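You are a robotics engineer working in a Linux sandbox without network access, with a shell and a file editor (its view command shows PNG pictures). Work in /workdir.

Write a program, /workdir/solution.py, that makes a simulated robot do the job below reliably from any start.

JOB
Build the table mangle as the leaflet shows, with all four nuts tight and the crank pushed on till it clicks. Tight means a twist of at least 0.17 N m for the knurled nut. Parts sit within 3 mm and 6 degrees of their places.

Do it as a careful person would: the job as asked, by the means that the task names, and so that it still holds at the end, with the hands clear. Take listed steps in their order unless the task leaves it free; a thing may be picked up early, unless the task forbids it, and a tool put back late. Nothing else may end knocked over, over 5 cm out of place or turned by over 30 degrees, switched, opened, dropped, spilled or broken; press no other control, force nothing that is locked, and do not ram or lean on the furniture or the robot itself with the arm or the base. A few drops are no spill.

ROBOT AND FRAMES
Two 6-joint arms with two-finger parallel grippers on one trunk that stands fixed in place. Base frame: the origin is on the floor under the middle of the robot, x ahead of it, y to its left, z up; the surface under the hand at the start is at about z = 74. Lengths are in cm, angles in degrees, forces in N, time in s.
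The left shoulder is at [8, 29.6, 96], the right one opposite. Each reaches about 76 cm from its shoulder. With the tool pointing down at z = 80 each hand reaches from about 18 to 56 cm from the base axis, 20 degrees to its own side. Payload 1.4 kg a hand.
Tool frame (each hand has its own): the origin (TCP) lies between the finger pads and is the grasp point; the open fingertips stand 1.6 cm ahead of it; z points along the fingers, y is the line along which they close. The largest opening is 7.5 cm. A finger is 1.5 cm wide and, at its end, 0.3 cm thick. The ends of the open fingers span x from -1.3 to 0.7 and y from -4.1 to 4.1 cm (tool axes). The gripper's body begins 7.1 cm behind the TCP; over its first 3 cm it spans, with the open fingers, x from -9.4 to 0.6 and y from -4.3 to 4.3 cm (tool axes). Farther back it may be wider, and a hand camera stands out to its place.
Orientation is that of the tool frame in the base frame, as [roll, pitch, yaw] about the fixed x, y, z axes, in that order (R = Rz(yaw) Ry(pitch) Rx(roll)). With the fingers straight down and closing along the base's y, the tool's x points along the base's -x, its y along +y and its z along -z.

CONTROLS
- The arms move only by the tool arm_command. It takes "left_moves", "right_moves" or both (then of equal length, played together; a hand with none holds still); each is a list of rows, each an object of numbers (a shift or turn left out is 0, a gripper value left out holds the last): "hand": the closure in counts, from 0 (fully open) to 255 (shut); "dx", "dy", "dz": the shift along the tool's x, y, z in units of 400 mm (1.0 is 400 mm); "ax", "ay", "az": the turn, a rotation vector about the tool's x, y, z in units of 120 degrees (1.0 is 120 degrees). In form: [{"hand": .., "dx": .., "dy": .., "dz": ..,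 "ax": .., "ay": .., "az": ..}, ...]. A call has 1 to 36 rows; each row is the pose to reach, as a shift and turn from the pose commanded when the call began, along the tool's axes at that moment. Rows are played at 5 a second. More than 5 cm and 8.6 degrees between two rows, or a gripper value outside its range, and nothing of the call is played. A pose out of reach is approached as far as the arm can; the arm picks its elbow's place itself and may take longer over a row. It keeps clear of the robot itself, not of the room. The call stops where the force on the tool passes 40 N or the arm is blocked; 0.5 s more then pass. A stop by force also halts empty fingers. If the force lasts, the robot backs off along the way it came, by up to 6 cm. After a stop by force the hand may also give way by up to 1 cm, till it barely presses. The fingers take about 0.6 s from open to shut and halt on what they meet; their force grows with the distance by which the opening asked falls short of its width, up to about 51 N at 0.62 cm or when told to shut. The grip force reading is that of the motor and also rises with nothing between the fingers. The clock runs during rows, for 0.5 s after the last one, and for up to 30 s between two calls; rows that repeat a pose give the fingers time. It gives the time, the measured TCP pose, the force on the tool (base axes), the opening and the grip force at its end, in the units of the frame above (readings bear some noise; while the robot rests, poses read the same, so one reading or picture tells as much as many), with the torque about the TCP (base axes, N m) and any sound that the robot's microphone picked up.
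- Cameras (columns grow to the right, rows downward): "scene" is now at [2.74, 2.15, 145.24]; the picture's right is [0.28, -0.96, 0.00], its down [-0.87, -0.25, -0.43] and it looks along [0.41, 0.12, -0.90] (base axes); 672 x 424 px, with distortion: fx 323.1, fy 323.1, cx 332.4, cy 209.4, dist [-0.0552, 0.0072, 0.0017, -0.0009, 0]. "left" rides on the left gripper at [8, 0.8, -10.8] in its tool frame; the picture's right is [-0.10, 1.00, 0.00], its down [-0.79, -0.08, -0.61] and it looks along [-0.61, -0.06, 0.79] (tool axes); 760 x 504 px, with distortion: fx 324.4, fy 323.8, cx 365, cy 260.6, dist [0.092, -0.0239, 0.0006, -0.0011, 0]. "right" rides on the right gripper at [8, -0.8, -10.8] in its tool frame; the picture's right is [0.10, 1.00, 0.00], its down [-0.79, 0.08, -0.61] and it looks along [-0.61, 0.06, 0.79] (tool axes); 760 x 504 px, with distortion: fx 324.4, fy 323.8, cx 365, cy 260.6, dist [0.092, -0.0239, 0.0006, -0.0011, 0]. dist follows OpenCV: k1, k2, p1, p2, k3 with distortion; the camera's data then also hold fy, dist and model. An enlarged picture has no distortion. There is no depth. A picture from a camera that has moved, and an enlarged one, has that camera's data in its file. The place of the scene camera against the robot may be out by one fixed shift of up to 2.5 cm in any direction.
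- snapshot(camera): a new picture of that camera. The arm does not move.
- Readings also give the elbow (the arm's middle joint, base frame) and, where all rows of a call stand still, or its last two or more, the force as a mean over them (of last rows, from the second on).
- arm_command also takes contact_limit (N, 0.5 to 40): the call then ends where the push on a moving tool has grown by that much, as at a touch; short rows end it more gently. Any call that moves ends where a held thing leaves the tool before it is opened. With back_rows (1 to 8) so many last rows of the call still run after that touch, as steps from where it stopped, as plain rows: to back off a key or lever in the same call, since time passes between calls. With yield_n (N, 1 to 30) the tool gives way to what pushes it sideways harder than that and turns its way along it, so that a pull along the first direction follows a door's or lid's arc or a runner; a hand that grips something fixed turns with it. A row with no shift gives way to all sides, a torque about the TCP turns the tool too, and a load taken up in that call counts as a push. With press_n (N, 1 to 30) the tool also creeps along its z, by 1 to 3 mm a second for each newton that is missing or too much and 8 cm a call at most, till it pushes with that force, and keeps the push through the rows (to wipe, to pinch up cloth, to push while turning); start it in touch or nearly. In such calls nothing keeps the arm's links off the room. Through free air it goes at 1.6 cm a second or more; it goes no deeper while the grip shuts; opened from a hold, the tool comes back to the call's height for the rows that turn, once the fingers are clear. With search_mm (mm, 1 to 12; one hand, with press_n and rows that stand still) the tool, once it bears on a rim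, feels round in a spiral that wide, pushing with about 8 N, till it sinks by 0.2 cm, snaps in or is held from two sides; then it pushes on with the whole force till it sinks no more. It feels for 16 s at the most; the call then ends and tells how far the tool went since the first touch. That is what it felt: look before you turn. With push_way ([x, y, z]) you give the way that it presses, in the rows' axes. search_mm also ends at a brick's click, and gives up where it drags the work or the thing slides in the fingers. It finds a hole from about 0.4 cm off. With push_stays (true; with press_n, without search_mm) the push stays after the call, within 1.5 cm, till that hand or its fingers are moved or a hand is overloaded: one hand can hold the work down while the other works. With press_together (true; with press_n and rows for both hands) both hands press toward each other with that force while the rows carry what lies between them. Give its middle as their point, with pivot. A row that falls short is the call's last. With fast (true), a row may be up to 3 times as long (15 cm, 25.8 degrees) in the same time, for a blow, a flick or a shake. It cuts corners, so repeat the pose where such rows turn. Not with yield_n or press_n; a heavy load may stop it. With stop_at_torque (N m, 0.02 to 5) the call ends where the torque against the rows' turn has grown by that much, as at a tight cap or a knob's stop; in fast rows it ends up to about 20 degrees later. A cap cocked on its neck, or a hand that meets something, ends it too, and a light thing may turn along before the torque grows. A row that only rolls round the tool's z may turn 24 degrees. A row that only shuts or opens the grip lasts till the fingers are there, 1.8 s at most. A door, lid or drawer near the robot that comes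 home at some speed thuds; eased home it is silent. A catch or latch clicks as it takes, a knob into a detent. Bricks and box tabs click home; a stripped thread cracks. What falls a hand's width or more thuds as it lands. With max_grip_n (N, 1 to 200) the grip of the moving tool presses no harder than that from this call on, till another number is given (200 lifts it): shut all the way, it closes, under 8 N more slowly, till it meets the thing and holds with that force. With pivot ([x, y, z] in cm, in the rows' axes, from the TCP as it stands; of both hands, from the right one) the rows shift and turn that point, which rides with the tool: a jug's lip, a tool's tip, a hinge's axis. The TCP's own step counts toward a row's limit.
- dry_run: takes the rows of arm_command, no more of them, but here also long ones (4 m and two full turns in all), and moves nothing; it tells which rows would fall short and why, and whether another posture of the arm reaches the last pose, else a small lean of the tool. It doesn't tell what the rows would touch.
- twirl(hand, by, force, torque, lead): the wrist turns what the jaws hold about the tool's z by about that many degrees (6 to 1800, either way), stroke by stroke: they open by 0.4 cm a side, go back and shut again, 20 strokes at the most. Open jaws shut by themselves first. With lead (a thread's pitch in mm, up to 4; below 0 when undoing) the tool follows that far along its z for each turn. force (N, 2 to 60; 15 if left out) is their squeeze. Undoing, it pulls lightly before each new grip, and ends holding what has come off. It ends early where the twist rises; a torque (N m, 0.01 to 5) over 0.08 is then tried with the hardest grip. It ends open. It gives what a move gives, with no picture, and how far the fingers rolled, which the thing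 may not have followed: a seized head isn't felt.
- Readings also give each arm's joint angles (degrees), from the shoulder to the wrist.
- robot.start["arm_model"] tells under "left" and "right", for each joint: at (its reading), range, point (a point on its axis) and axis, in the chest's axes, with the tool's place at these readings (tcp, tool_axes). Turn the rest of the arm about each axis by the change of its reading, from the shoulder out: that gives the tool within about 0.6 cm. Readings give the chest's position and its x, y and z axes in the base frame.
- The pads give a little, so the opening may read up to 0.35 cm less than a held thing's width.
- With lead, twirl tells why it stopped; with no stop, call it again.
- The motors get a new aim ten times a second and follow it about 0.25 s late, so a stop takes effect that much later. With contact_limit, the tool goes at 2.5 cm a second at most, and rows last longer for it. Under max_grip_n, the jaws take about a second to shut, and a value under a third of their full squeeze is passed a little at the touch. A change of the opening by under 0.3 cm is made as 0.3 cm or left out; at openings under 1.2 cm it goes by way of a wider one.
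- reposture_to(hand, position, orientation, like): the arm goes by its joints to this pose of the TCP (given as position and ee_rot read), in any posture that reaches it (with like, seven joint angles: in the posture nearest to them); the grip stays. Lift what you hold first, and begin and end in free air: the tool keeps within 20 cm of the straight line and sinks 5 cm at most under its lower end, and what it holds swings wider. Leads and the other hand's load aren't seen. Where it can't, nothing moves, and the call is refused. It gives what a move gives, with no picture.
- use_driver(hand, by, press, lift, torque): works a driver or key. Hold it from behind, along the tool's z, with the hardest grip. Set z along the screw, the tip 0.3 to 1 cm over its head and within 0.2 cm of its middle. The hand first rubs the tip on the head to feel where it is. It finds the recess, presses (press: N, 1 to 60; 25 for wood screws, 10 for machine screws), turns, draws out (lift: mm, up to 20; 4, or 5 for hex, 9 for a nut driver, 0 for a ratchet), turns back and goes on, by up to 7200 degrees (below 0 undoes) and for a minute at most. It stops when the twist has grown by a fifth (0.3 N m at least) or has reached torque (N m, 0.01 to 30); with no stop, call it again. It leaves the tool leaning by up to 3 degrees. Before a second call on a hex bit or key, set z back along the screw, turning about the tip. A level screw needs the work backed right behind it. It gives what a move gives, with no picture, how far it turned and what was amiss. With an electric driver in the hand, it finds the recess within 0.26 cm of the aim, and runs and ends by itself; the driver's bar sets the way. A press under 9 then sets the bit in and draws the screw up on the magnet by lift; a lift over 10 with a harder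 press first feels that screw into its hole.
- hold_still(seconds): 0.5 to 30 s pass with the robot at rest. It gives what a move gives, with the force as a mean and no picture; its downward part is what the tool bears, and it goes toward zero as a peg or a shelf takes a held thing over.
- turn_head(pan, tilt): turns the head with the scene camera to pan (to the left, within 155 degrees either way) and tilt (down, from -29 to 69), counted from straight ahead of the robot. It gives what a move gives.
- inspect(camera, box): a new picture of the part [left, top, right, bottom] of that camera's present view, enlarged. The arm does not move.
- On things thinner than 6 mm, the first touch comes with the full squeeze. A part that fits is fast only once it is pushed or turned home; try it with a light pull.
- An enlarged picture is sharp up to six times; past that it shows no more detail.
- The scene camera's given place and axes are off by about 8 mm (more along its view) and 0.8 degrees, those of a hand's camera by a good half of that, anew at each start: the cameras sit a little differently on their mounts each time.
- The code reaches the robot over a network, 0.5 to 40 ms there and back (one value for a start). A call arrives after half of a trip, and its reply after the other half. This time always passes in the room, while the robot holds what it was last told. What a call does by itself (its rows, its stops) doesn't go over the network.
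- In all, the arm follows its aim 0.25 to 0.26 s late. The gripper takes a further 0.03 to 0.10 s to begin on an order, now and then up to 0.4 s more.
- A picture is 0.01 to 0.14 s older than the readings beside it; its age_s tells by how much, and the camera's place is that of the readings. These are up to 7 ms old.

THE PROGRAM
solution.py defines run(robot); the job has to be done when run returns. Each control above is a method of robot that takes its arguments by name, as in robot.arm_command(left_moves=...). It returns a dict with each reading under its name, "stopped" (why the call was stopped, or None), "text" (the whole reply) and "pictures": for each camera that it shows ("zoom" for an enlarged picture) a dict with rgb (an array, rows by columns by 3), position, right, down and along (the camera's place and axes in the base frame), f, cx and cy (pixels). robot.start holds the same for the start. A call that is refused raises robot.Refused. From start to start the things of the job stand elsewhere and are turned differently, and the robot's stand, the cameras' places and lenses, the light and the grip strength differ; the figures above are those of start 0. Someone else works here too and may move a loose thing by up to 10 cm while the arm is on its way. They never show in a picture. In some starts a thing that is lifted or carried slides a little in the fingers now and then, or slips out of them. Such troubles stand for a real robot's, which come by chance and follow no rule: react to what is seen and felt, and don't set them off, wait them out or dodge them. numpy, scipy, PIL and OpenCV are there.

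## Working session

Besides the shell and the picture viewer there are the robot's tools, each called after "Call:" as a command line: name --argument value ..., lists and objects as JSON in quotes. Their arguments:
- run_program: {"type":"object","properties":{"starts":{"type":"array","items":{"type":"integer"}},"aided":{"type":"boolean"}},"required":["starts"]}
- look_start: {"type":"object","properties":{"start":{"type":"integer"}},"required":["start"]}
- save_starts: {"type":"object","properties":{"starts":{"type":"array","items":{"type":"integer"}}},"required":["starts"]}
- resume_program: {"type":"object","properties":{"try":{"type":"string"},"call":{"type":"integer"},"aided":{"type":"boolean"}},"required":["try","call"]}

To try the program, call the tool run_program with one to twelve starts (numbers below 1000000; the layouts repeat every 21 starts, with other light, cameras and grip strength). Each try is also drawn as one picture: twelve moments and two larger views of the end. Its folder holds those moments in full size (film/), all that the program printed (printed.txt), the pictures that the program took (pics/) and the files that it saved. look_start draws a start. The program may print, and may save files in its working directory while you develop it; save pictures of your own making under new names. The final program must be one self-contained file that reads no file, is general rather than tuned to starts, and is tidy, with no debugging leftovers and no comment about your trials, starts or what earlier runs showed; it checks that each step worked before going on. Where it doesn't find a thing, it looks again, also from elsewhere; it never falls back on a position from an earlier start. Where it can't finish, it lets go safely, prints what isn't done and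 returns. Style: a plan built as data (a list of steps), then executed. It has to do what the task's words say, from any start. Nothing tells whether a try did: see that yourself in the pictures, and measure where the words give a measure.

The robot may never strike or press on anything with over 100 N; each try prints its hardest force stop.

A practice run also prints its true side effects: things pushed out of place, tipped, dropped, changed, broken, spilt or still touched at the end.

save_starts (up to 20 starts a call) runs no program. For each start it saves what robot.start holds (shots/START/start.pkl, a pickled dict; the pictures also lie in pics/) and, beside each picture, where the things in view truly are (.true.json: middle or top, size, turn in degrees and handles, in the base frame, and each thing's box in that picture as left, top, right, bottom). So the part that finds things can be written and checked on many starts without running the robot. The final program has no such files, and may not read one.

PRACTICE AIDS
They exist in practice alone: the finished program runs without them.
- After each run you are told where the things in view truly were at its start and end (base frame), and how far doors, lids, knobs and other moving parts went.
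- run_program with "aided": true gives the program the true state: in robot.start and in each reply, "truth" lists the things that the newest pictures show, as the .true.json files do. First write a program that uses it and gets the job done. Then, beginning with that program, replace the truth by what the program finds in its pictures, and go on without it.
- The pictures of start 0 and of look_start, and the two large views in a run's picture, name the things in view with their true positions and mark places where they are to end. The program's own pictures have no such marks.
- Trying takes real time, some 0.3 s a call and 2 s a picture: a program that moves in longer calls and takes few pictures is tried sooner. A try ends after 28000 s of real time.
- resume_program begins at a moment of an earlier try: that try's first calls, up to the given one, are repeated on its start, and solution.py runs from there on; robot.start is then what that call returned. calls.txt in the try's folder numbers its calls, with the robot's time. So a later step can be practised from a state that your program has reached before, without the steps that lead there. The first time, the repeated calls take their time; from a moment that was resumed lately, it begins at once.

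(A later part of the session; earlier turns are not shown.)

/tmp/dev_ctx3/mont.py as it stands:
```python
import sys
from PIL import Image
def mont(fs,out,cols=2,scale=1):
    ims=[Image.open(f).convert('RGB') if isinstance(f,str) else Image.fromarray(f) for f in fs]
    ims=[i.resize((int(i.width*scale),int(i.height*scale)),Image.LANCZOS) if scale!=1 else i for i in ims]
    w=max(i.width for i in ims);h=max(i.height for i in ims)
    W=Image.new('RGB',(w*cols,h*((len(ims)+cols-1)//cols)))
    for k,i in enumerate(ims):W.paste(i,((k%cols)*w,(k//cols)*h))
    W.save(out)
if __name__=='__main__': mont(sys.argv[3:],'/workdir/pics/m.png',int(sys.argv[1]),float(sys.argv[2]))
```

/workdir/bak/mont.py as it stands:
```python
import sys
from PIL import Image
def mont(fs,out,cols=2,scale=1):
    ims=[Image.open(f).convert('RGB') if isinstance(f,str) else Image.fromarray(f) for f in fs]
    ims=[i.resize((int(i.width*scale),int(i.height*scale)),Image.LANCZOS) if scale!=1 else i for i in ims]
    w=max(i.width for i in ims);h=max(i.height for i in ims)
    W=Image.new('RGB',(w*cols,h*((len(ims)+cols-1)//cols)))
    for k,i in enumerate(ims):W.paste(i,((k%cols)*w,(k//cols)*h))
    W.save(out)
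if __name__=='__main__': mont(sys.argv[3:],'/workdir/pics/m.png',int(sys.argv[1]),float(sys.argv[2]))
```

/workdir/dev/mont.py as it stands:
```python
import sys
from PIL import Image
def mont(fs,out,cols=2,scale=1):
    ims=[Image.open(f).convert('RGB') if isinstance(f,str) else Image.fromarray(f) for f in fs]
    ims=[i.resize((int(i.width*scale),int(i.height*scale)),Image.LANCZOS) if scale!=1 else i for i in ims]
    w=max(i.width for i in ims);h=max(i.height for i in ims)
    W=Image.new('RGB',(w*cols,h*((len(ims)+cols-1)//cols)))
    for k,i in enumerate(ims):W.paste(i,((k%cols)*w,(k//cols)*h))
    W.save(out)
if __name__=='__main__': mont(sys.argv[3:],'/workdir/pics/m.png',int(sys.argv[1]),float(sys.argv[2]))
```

```bash
cd /workdir; X=' (refine|sided|room|rest|side|held|frame) '; W=120 ./L 043_start33 1404 1528 "$X" | tail -42; W=120 ./L 043_start37 1318 1505 "$X" | awk 'NR<16 || NR>50'
```

```text
c1404 STATE 20 t=2540 real=4129
c1404 STEP 21 fit crank
c1404 legs crank 2 14.23 left leans 30.05 30 [56.73 63.18 75.29] [50.83 -.33 75.28]
c1408 confirm crank .63 1.00
c1413 gripped crank 2.49 58.30 [-.09 -.07 .11 .05 .04 -.24]
c1421 legs crank 1 1.25 right leans 10 10.15 [46.00 -3.00 75.28] [31.49 8.64 82.30]
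c1428 confirm crank .32 1.00
c1433 gripped crank 2.49 57.60 [-.13 -.19 -.05 -.13 -.21 -.08]
c1438 align crank 4.24 .50 [3.87 -.06 -.08 .35 -.20 -.71] 
c1442 align crank 2.45 .13 [2.55 -.07 -.13 0 .19 -.07] 
c1443 lower 1.55 [2.11 .01 0 -.07 .30 -.83] [-2.30 -2.60 .40]
c1447 align crank 3.55 .07 [3.53 .12 .07 -.11 .15 -.08] 
c1451 align crank 2.45 .14 [2.40 -.27 .09 -.09 .01 .25] 
c1452 lower 1.55 [2.15 .14 .05 -.07 .15 -1.14] [-1.20 -3.70 1.00]
c1457 lower 1.55 [2.07 .19 .02 -.16 .14 -1.14] [-2.10 -3.20 -.30]
c1462 lower 1.55 [2.10 .11 -.02 -.16 .13 -1.04] [-3.30 -2.90 1.30]
c1466 align crank 3.44 .42 [3.44 .04 .01 -.21 .14 1.47] 
c1470 align crank 2.45 .35 [2.33 -.12 .03 -.29 .53 1.74] 
c1474 align crank 2.45 .25 [2.42 .04 -.07 .40 -.30 -1.53] 
c1478 align crank 2.45 .27 [2.35 .13 -.01 -.24 -.17 .79] 
c1482 align crank 2.45 .11 [2.44 -.13 .02 -.15 -.04 .34] 
c1485 lower 1.55 [2.11 .02 .07 .11 -.03 -1.17] [-2.50 -4.60 .60]
c1490 lower 1.55 [2.16 .07 .04 .08 -.03 -1.07] [-3.20 -3.10 .90]
c1495 lower 1.55 [2.01 .12 -.03 .01 -.14 -.97] [-1.90 -2.10 -1.40]
c1500 lower 1.55 [2.27 .17 .01 0 .27 -1.36] [-1.50 -3.30 -1.00]
c1504 align crank 3.36 .35 [3.28 .14 .10 -.57 .34 .89] 
c1508 align crank 2.45 .28 [2.38 -.05 .08 .42 .06 -1.08] 
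c1512 align crank 2.45 .21 [2.51 .09 .06 0 .01 .04] 
c1516 align crank 2.45 .06 [2.52 .10 .05 .08 .06 -.29] 
c1519 lower 1.55 [1.73 -.04 -.02 0 -.11 -.21] [-.80 -.60 -.70]
c1520 lower .65 [.84 -.05 -.05 0 -.01 -.22] [-.30 -2.70 -1.00]
c1521 lower .38 [.65 -.02 .01 -.01 .09 -.42] [-1.90 -2.30 -3.00]
c1523 in? [.60 -.08 -.07 .53 -.42 -1.22]
c1527 fitted crank .47 [.59 -.01 -.04 0 1.08 -.42] #535
c1527 verify .47 (0.62 .13 1.16)
c1528   TRUE drive roller [1.21 .07 8.20] 90 tilt 90 [5.30 11.00]
c1318 STATE 20 t=2452 real=3906
c1318 STEP 21 fit crank
c1318 legs crank 2 12.83 left leans 20.07 20 [50.91 61.63 75.29] [47.10 -1.49 75.28]
c1321 confirm crank .67 1.00
c1326 gripped crank 2.51 53.40 [-.03 .01 -.12 .34 .17 -.14]
c1334 legs crank 1 1.25 right leans 10 9.96 [47.00 -7.00 75.28] [39.02 5.87 82.14]
c1342 confirm crank .31 1.00
c1347 gripped crank 2.51 53.60 [-.06 .04 -.07 .06 0 .02]
c1352 align crank 4.12 .59 [3.78 .39 .15 -.60 -.15 -1.66] 
c1356 align crank 2.45 .14 [2.58 .11 .08 .12 .33 .04] 
c1357 lower 1.55 [2.25 .20 -.10 -.48 .42 -1.23] [-2.20 -2.40 .70]
c1361 align crank 3.33 .24 [3.20 .07 -.14 .26 .30 .15] 
c1365 align crank 2.45 .38 [2.33 -.01 .30 .10 .38 1.33] 
c1369 align crank 2.45 .27 [2.55 -.10 -.05 .42 .04 -.60] 
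c1373 align crank 2.45 .25 [2.51 -.04 -.05 .47 -.12 -1.06] 
c1505   TRUE drive roller [1.22 .01 8.20] 90 tilt 90 [5.30 11.00]
c1505   TRUE crank [20.26 1.44 5.30] 100 tilt 94 [.70 10]
```

```bash
cd /workdir; W=150 ./L 043_start33 324 347 ' (legs|rest) ' | grep refine;  W=150 ./L 043_start33 616 633 ' (legs|rest) ' | grep refine; W=150 ./L 043_start33 988 1009 ' (legs|rest|ERR|align) '; cd dev; rm -f ../pics/m.png; python3 mont.py 3 0.6 ../runs/043_start33/dbg/{083,085,087,210,319,320}.jpg
```

```text
c328 refine wood .42 [-.09 .08 0] .45 #87
c334 refine wood .25 [-.91 -.85 -.04] 2.25 #88
c341 refine wood .42 [0 .10 0] .77 #89
c347 refine wood .25 [-1.44 -.16 -.06] 8.29 #90
c620 refine spring .56 [.05 .07 -.01] .02 #210
c632 refine spring .56 [-.12 -.04 0] .03 #212
c988 refine nut .73 [.23 -.11 -.04] .04 #323
c988 confirm nut .78 1.00 knurled nut .76 .21
c991 refine nut .75 [.10 .09 .04] .03 #324
c993 gripped nut 2.21 58.00 [-.12 -.04 -.09 .16 -.03 .12]
c998 held nut .69 [-.11 0 .32 .03 -.44 -.01] #325
c999 side .66 [-.17 .09 -.21 -.46 .40 .03]
c999 frame .57 [-.17 .10 -.25 -.19 .47 .11] merits [323.51 323.30 323.72 323.97 323.17] #326
c999 sided #327
c999 room 5.67
c1003 held nut .69 [-.15 -.02 .39 .05 -.44 -.03] #328
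c1004 side .67 [.01 0 .07 -.30 -.12 -.06]
c1004 frame .57 [.11 .01 -.07 -.01 .10 -.25] merits [318.92] #329
c1004 sided #330
c1008 held nut .69 [-.15 -.02 .39 .06 -.49 -.05] #331
c1009 side .66 [0 0 .04 -.31 -.11 -.08]
c1009 frame .58 [.14 .03 -.03 .05 .01 -.31] merits [313.13] #332
c1009 sided #333
```

```bash
cd /workdir/dev; sed -n 60,281p see.py; cat find.py
```

```text
        a = sample(cv2.blur(v.rgb, (7, 7)), uv) + 1.
        b = sample(cv2.blur(whole.rgb, (3, 3)), (uv - v.c) * whole.f / v.f + whole.c) + 1.
        usable = (np.maximum(a, b).max(-1) < 245) & (a.min(-1) > 40)
        gain = np.float32(0.85 * (np.median((b / a)[usable], 0) if usable.sum() > 50 else 1))
        M = np.c_[np.eye(2) * f / v.f, -lo - v.c * f / v.f]
        inset = cv2.distanceTransform(np.pad(v.valid[1:-1, 1:-1], 1), cv2.DIST_L1, 3)
        w = cv2.warpAffine(inset.clip(0, 20) ** 2, M, size)
        total += cv2.warpAffine(v.rgb, M, size, flags=cv2.INTER_CUBIC, borderMode=cv2.BORDER_REPLICATE) * w[..., None] * gain
        weight += w
        glare |= cv2.warpAffine(v.glare.astype(np.uint8), M, size) > 0
    rgb = (total / np.maximum(weight, 1e-3)[..., None]).clip(0, 255).astype(np.uint8)
    view = View(dict(pictures[0], rgb=rgb, f=f, cx=-lo[0], cy=-lo[1]))
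    view.valid, view.glare = (weight > 0.5).astype(np.uint8), glare
    return view


def table_grid(step, lo=(-25, -75), hi=(105, 115)):
    x, y = np.meshgrid(np.arange(lo[0], hi[0], step), np.arange(lo[1], hi[1], step), indexing='ij')
    return np.stack([x, y, 0 * x + TABLE], -1)


def lookup(image, uv):
    ij = np.round(uv).astype(int)
    return image[..., np.clip(ij[..., 1], 0, image.shape[-2] - 1), np.clip(ij[..., 0], 0, image.shape[-1] - 1)]


class Scan:
    """A view made ready for searching: colours against the table's, and edges sorted by direction."""

    def __init__(self, view, region, tint=None):
        """region holds points that lie mostly on the table; tint is the table's colour in this camera, if known."""
        self.view, self.eye = view, view.T[:3, 3]
        self.hidden = view.valid == 0
        for shape, T, grow in view.cover:
            self.hide(shape, T, 4 + (grow > 1) * grow * self.scale(apply(T, shape.centre)))
        uv = view.project(region)
        uv = uv[view.inside(uv) & ~lookup(self.hidden, uv)]
        tones = lookup(view.tones(1.2).transpose(2, 0, 1), uv).T if len(uv) > 30 else view.tones(1.2)[::4, ::4].reshape(-1, 3)
        bright = np.percentile(tones[:, 0], 80)
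        tones = tones[tones[:, 0] >= bright - 0.7]
        bare = tones[tones[:, 2] <= (np.percentile(tones[:, 2], 10) if tint is None else tint[1]) + 0.05]
        self.white = np.median(bare, 0) if len(bare) > 0.04 * len(tones) else np.r_[bright + 0.15, tint]
        if tint is not None:
            self.white[1:] = (self.white[1:] + tint) / 2
        tones = view.tones(1.2) - self.white
        self.tones = np.dstack([tones, tones[..., 2] / np.maximum(tones[..., 1], 0.1)])
        self._paints, self._ridges = {}, {}

    def hide(self, shape, T, grow=2):
        self.hidden |= cv2.dilate(self.view.mask(shape, T), disc(grow)) > 0

    def scale(self, point):
        """Pixels per centimetre at a point."""
        return self.view.f / max(3., apply(inv(self.view.T), point)[2])

    def paint(self, name):
        if name not in self._paints:
            mask = (cv2.inRange(self.tones, *PAINTS[name]) > 0) | (self.view.glare & (name in PALE))
            if name == 'steel':
                width = int(5 * self.scale(self.view.on_plane(self.view.size / 2, TABLE)))
                mask &= cv2.morphologyEx(self.tones[..., 0].copy(), cv2.MORPH_BLACKHAT, np.ones((width, width))) > 0.35
            self._paints[name] = mask
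        return self._paints[name]

    def keep_to(self, outline):
        """Hides what lies beyond an outline on the table."""
        size = self.view.size
        uv = np.stack(np.meshgrid(np.arange(0, size[0], 4.), np.arange(0, size[1], 4.)), -1)
        beyond = inset(outline, self.view.on_plane(uv + 1.5, TABLE)) < 0.4
        self.hidden |= beyond.repeat(4, 0).repeat(4, 1)[:size[1], :size[0]]

    def ridges(self, pixels):
        """For eight directions, the strength of the best edge within so many pixels."""
        pixels = max(1, round(pixels))
        if pixels not in self._ridges:
            image = self.view.tones(1.2)
            gx, gy = cv2.Sobel(image, -1, 1, 0, scale=0.25), cv2.Sobel(image, -1, 0, 1, scale=0.25)
            xx, yy, xy = (gx * gx).sum(2), (gy * gy).sum(2), (gx * gy).sum(2)
            strength, angle = (xx + yy) / (xx + yy + 0.1 ** 2), np.arctan2(2 * xy, xx - yy)
            self._ridges[pixels] = np.array([
                cv2.dilate((255 * strength * np.maximum(np.cos(angle - k * np.pi / 4), 0) ** 2).astype(np.uint8), disc(pixels))
                for k in range(8)])
        return self._ridges[pixels]

    def table(self):
        """The outline of the table's top, as far as it shows."""
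        grid = table_grid(0.5)
        uv = self.view.project(grid)
        bare = lookup(self.paint('table') & ~self.hidden, uv) & self.view.inside(uv)
        _, labels, sizes, _ = cv2.connectedComponentsWithStats(cv2.morphologyEx(bare.astype(np.uint8), cv2.MORPH_OPEN, disc(3)))
        areas = np.r_[0, sizes[1:, cv2.CC_STAT_AREA]]
        near = np.unique(labels[cv2.dilate((labels == np.argmax(areas)).astype(np.uint8), np.ones((81, 81))) > 0])
        return cv2.convexHull(grid[np.isin(labels, near[areas[near] > 400])][:, :2].astype(np.float32))[:, 0]

    def candidates(self, kind, spots, tolerance, count, tip):
        """The poses of a kind, standing on some spots, whose outline and paint agree best with the picture."""
        view, shape, found = self.view, kind.shape, []
        paint = np.where(self.hidden, 0.55, self.paint(kind.paint)).astype(np.float32)
        solids = [s for s in shape.solids if s.tag not in ('shaft', 'handle', 'stud', 'spacer', 'peg')]
        rng = np.random.default_rng(0)
        weights = np.array([np.prod(np.sort(np.ptp(s.corners, axis=0))[1:]) for s in solids])
        inner = np.array([0.3 * s.corners.mean(0) + 0.7 * rng.dirichlet(np.full(len(s.corners), 0.1)) @ s.corners
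                          for s in rng.choice(solids, 24, p=weights / weights.sum())])
        patches = np.unique(np.floor(spots[:, :2] / max(10, shape.radius)), axis=0, return_inverse=True)[1].ravel()
        for rest in kind.rests:
            for yaw in kind.yaws(rest, min(20., math.degrees(1.6 * tolerance / shape.radius))):
                R = set_down(shape, tip @ turn_z(yaw) @ rest)
                share = lookup(paint, view.project(spots[:, None] + apply(R, inner))).mean(1)
                for patch in np.unique(patches[share > 0.5]):
                    k = np.nonzero((share > 0.5) & (patches == patch))[0]
                    middle = spots[k].mean(0)
                    index = shape.outline(apply(inv(R), self.eye - middle))[0]
                    index = index[np.linspace(0, len(index) - 1, 70).astype(int)]
                    points = apply(R, shape.points[index])
                    step = view.project(middle + points + 0.05 * shape.tangents[index] @ R[:3, :3].T) - view.project(middle + points)
                    direction = np.round(np.arctan2(step[:, 0], -step[:, 1]) * 8 / np.pi).astype(int) % 8
                    ij = np.clip(view.project(spots[k, None] + points).round(), 0, view.size - 1).astype(int)
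                    edges = self.ridges(tolerance * self.scale(spots.mean(0)))[direction, ij[..., 1], ij[..., 0]] / 255
                    score = np.where(self.hidden[ij[..., 1], ij[..., 0]], 0.4, edges).mean(1) * (0.5 + share[k] / 2)
                    if kind.small:
                        uv = view.project(middle + points)
                        rays = circle(1, n=16)
                        rim = uv[np.argmax(uv @ rays.T, 0)] + rays * 0.45 * self.scale(middle) - view.project(middle)
                        score *= 1 - 0.8 * lookup(paint, view.project(spots[k, None]) + rim).mean(1)
                    found += [(score[i], shift(*spots[k[i]]) @ R) for i in np.argsort(-score)[:1 if kind.small else 2]]
        chosen = []
        for _, T in sorted(found, key=lambda f: -f[0]):
            if len(chosen) < count and not any(likeness(kind, T, U) < 3.5 * tolerance for U in chosen):
                chosen.append(T)
        return chosen

    def agreement(self, kind, T, tolerance):
        """How well a kind at a pose explains the edges and the paint in the picture (0 to 1), and how much of it shows."""
        view, shape = self.view, kind.shape
        t, whole = Trace(view, shape, T, 2.5 * tolerance), len(shape.outline(apply(inv(T), self.eye))[0])
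        if t.n < 10:
            return 0., 0.
        shown = ~lookup(self.hidden, t.uv)
        weights = (0.5 + 0.5 * t.contour) * shown
        edges = weights @ t.support(T, tolerance) / max(weights.sum(), 1.)
        mask = view.mask(shape, T)
        x, y, w, h = cv2.boundingRect(cv2.dilate(mask, np.ones((31, 31))))
        mask, paint, open_ = (a[y:y + h, x:x + w] for a in (mask, self.paint(kind.paint), ~self.hidden))
        within, rim = (mask > 0) & open_, (cv2.dilate(mask, disc(min(15, 0.5 * t.scale))) > mask) & open_
        fill, spill = paint[within].sum() / (within.sum() + 1), paint[rim].sum() / (rim.sum() + 1)
        edges = edges ** 0.6 if kind is PAN else edges * (0.8 + 0.25 * bore_shows(view, T)) if kind is NUT else edges
        return edges * min(1., fill / 0.6) * max(0., 1 - 1.5 * spill * kind.small), shown.mean() * min(1., t.n / min(whole, 500))

    def best(self, kind, spots, tolerance, count, tip=np.eye(4), height=0.1, tilt=0.5):
        """Things of a kind that may stand on some spots, the likeliest first."""
        things = []
        for T in self.candidates(kind, spots, tolerance, count, tip):
            hold = stiffness((1 + height, 1 + height, height), (tilt, tilt, 10), pose(T[:3, :3].T, kind.shape.centre))
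            fine = max(0.04, 1.1 / self.scale(T[:3, 3]))
            T = best_fit([self.view], kind.shape, [T], hold, tolerance * 0.7, fine=fine)[1]
            score, shown = self.agreement(kind, T, fine)
            things.append(Thing(kind, T, score * min(1., 0.4 + shown) if shown > 0.25 else 0.))
        return sorted(things, key=lambda t: -t.score)

    def blobs(self, paint):
        """Places where a patch of some paint stands that may be a small part."""
        mask = self.paint(paint) & ~self.hidden
        mask = cv2.morphologyEx(cv2.morphologyEx(mask.astype(np.uint8), cv2.MORPH_CLOSE, disc(2)), cv2.MORPH_OPEN, disc(2.5))
        depth = cv2.GaussianBlur(cv2.distanceTransform(mask, cv2.DIST_L2, 3), (0, 0), 2)
        peaks = np.argwhere((depth == cv2.dilate(depth, disc(8))) & (depth > 2))
        peaks = peaks[np.argsort(-depth[tuple(peaks.T)])]
        out = []
        for (v, u), point in zip(peaks, self.view.on_plane(peaks[:, ::-1], TABLE + 1.3)):
            if 0.22 < depth[v, u] / self.scale(point) < 2 and all(np.linalg.norm(point - other) > 1.9 for other in out):
                out.append(point)
        return out[:14]


def true_level(view, things):
    """The pose of a camera, corrected in height and tilt so that some things lie flat on the table."""
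    eye = shift(*view.T[:3, 3])
    information, pull = stiffness((0.01, 0.01, 2), (1, 1, 0.01)), np.zeros(6)
    for thing in things:
        T, known = fit_pose([view], thing.shape, thing.T, (0.5, 0.3, 0.2), (thing.T, stiffness(3, 5)), most=900)
        rest = min((on_table(level(T @ inv(R))) @ R for R in thing.kind.rests), key=lambda U: gap(U, T)[1])
        upright = adjoint(pose(rest))[2:5]
        weight = np.linalg.inv(upright @ np.linalg.inv(known) @ upright.T + np.diag([0.08, 0.004, 0.004]) ** 2)
        J = upright @ adjoint(inv(T) @ eye)
        information, pull = information + J.T @ weight @ J, pull + J.T @ weight @ upright @ untwist(inv(T) @ rest)
    return eye @ twist(np.linalg.solve(information, pull)) @ inv(eye) @ view.T


def inset(outline, points):
    """How far points lie inside a convex outline."""
    sides = unit(np.roll(outline, -1, 0) - outline)
    normals = sides[:, ::-1] * (-1, 1)
    normals *= np.sign(normals[0] @ (outline.mean(0) - outline[0]))
    return (points[..., :2] @ normals.T - (outline * normals).sum(1)).min(-1)


def seat_misread(view, T):
    """Whether the shading of a wooden bearing shows its round seat on the face that the pose has flat, or the other way."""
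    eye = apply(inv(T), view.T[:3, 3])
    ys, height = np.linspace(-0.62, 0.62, 13), WOOD_HEIGHT * (eye[2] > 0)
    if abs(unit(eye - (0, 0, height))[2]) < 0.45:
        return False
    patch = np.array([[(x, y, height) for x in np.linspace(-0.8, 0.8, 9)] for y in ys])
    light = np.log(sample(view.rgb.sum(2, dtype=np.float32), view.project(apply(T, patch))).mean(1) + 10)
    bend = np.std(light - np.polyval(np.polyfit(ys, light, 1), ys))
    trace('seat', height, bend * 100, light.std() * 100)  #DEV
    return bend < 0.012 and light.std() < 0.06 if height else bend > 0.035


def bore_shows(view, T):
    """How clearly the bore of a nut stands out from the face round it (0 to 1)."""
    eye = apply(inv(T), view.T[:3, 3])
    if abs(unit(eye - NUT.shape.centre)[2]) < 0.35:
        return 0.6
    rings = np.array([section(circle(r, n=16), 2, NUT.shape.hi[2] * (eye[2] > 0)) for r in (0.18, 0.52)])
    bore, face = sample(view.tones(0.9), view.project(apply(T, rings)))
    return min(1., np.percentile(np.linalg.norm(bore - face, axis=1), 25) / 0.3)


def likeness(kind, A, B):
    """How far apart the corners of a kind lie in two poses, its symmetry allowed for."""
    corners = np.array([kind.shape.lo, kind.shape.hi, np.r_[kind.shape.lo[0], kind.shape.hi[1:]]])
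    return np.linalg.norm(apply(A @ kind.turns, corners) - apply(B, corners), axis=2).max(1).min()
from see import *

# ---------------------------------------------------------------- what is where

TABLE_MIDDLE = table_grid(1, (30, -20), (62, 65)).reshape(-1, 3)
ON_CRADLE = 0.9
FRAME_SIDES = Shape(FRAME.shape.solids[1:], spacing=5.)


class Stock:
    """The things that have been found, and the table that they lie on."""

    def __init__(self):
        self.things, self.outline, self.dropped = [], None, False
        self.grid = table_grid(1.)
        self.seen = np.zeros(self.grid.shape[:2], bool)

    def of_kind(self, *kinds):
        return [t for t in self.things if t.kind in kinds]

    def missing(self, kinds=PARTS):
        return [kind for kind in kinds if len(self.of_kind(kind)) < kind.count]

    @property
    def frame(self):
        return self.of_kind(FRAME)[0]

    def set_frame(self, T):
        self.frame.T = T
        for thing in self.things:
            if thing.place is not None:
                thing.T = T @ thing.place

    def carry(self, T):
        """Moves the whole map."""
        for thing in self.things:
            thing.T = T @ thing.T
        self.outline = apply(T, section(self.outline, 2, TABLE))[:, :2]

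    def in_frame(self, thing):
        """Whether a loose thing has come to lie in or on the frame."""
        return (np.abs(apply(inv(self.frame.T), thing.centre)[:2]) < (15, 7.5)).all() or thing.centre[2] > TABLE + 5

    def cover(self, thing):
        """The things that may hide parts of a thing."""
        return [(t.shape, t.T, 0.05) for t in self.things
                if t is not thing and np.linalg.norm(t.centre - thing.centre) < t.shape.radius + thing.shape.radius + 12]

    def ground(self, points):
        """Points set down on the table, or on the flat things that lie there."""
        out = np.array(points, float)
        out[..., 2] = TABLE
        for thing in self.of_kind(PEG_BOARD, BOARD, CRADLE, FRAME):
            if thing.place is None:
                corners = thing.shape.solids[0].corners
                over = (np.abs(apply(inv(thing.T), out)[..., :2]) < corners.max(0)[:2]).all(-1)
                out[..., 2] = np.where(over, np.maximum(out[..., 2], thing.T[2, 3] + corners[:, 2].max()), out[..., 2])
        return out

    def screen(self, scan, *without):
        """Hides the known things in a scan, but for the flat ones that others may lie on."""
        for thing in self.things:
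            flat = thing.kind in (BOARD, PEG_BOARD) and thing.place is None or thing.kind is PAN and self.dropped
            if thing not in without and not flat:
                shape = FRAME_SIDES if thing.kind is FRAME and self.dropped else thing.shape
                scan.hide(shape, thing.T, 0.25 * scan.scale(thing.centre))

    def find_large(self, scan, kind, height=0.1):
        """Adds the missing things of one kind that a scan shows."""
        step = 1.4 if kind is LEAFLET else 0.7
        spots = table_grid(step).reshape(-1, 3)
        spots = spots[(inset(self.outline, spots) > -3) & (self.ground(spots)[:, 2] < TABLE + 1.3)]
        uv = scan.view.project(spots + (0, 0, 1 if kind is FRAME else kind.shape.centre[2]))
        reach = 3 * scan.scale(scan.view.on_plane(scan.view.size / 2, TABLE)) if kind in (CRANK, RAIL) else 3
        painted = cv2.morphologyEx((scan.paint(kind.paint) & ~scan.hidden).astype(np.uint8), cv2.MORPH_OPEN, disc(2.5))
        spots = spots[(lookup(cv2.dilate(painted, np.ones((int(2 * reach),) * 2)), uv) > 0) & scan.view.inside(uv, -100)]
        if kind in (DRIVE_ROLLER, TOP_ROLLER):
            spots = spots + (0, 0, ON_CRADLE)
        found = scan.best(kind, spots, 0.7 * step, 7 + kind.count, height=height) if len(spots) else []
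        trace('large', kind.name, *[t.score for t in found[:4]])  #DEV
        for thing in found:
            apart = all(np.linalg.norm(thing.centre - t.centre) > 4 for t in self.things if t.kind is not CRADLE)
            if kind in self.missing([kind]) and thing.score > 0.3 and apart:
                self.things.append(thing)
                if kind not in (BOARD, PEG_BOARD):
                    scan.hide(thing.shape, thing.T, 0.25 * scan.scale(thing.centre))
                if kind is TOP_ROLLER and self.of_kind(DRIVE_ROLLER) and self.missing([CRADLE]):
                    middle = (thing.T[:3, 3] + self.of_kind(DRIVE_ROLLER)[0].T[:3, 3]) / 2
                    self.things.append(Thing(CRADLE, on_table([middle[0], middle[1], heading(thing.T[:, 0])])))
                    scan.hide(CRADLE.shape, self.things[-1].T, 0.8 * scan.scale(middle))

    def sunk(self, thing):
        """How deep a thing reaches into the table or the flat things on it."""
        points = apply(thing.T, thing.shape.points[::7])
        flats = [t for t in self.of_kind(PEG_BOARD, BOARD) if t.place is None]
        return max([TABLE - points[:, 2].min()] + [-t.shape.distance(apply(inv(t.T), points)).min() for t in flats])

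    def identify(self, scan, paint, point, spread, count=3):
        """The small part of some paint that fits best near a point: lying level, or else tipped on an edge."""
        steps = np.arange(-spread, spread + 0.01, 0.2)
        spots = self.ground(point + np.array([(a, b, 0) for a in steps for b in steps]))
        around = section(circle(1.8 + spread / 2), 2, 0)
        uphill = (self.ground(point + around)[:, 2] - TABLE) @ around
        found = []
        for kind in [kind for kind in PARTS if kind.small and kind.paint == paint]:
            for height in np.unique(spots[:, 2].round(1)):
                found += [(t.score, t) for t in scan.best(kind, spots[spots[:, 2].round(1) == height], 0.2, count, height=0.01, tilt=0.3)]
            if np.linalg.norm(uphill) > 0.5 and kind is not SPRING and max(found, default=(0,), key=lambda f: f[0])[0] < 0.72:
                for angle in (14, 30):
                    tip = pose(rot(unit(np.cross(uphill, (0, 0, 1))) * math.radians(angle)))
                    found += [(t.score - 0.06, t) for t in scan.best(kind, spots * (1, 1, 0) + (0, 0, TABLE), 0.2, count, tip, 0.1, 10)]
        return max(found, key=lambda f: f[0] - 0.15 * (self.sunk(f[1]) > 0.35), default=(0, None))[1]

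    def find_small(self, scan, enlarge=None):
        """Adds the missing small parts that a scan shows; enlarge gives a closer scan of a place."""
        found = []
        for paint in sorted({kind.paint for kind in self.missing() if kind.small}):
            for point in scan.blobs(paint):
                thing = self.identify(scan, paint, point, 1.)
                if thing and thing.score > 0.15 and enlarge:
                    thing = self.identify(enlarge(thing.centre), paint, thing.centre, 0.6, 3)
                found += [thing] if thing else []
        found.sort(key=lambda t: -t.score)
        trace('small', *['%s %.2f' % (t.kind.name[:3], t.score) for t in found])  #DEV
        for thing in found:
            apart = all(np.linalg.norm(thing.centre - t.centre) > 1.7 for t in self.things if t.kind.small)
            if self.missing([thing.kind]) and thing.score > 0.3 and apart:
                self.things.append(thing)
```

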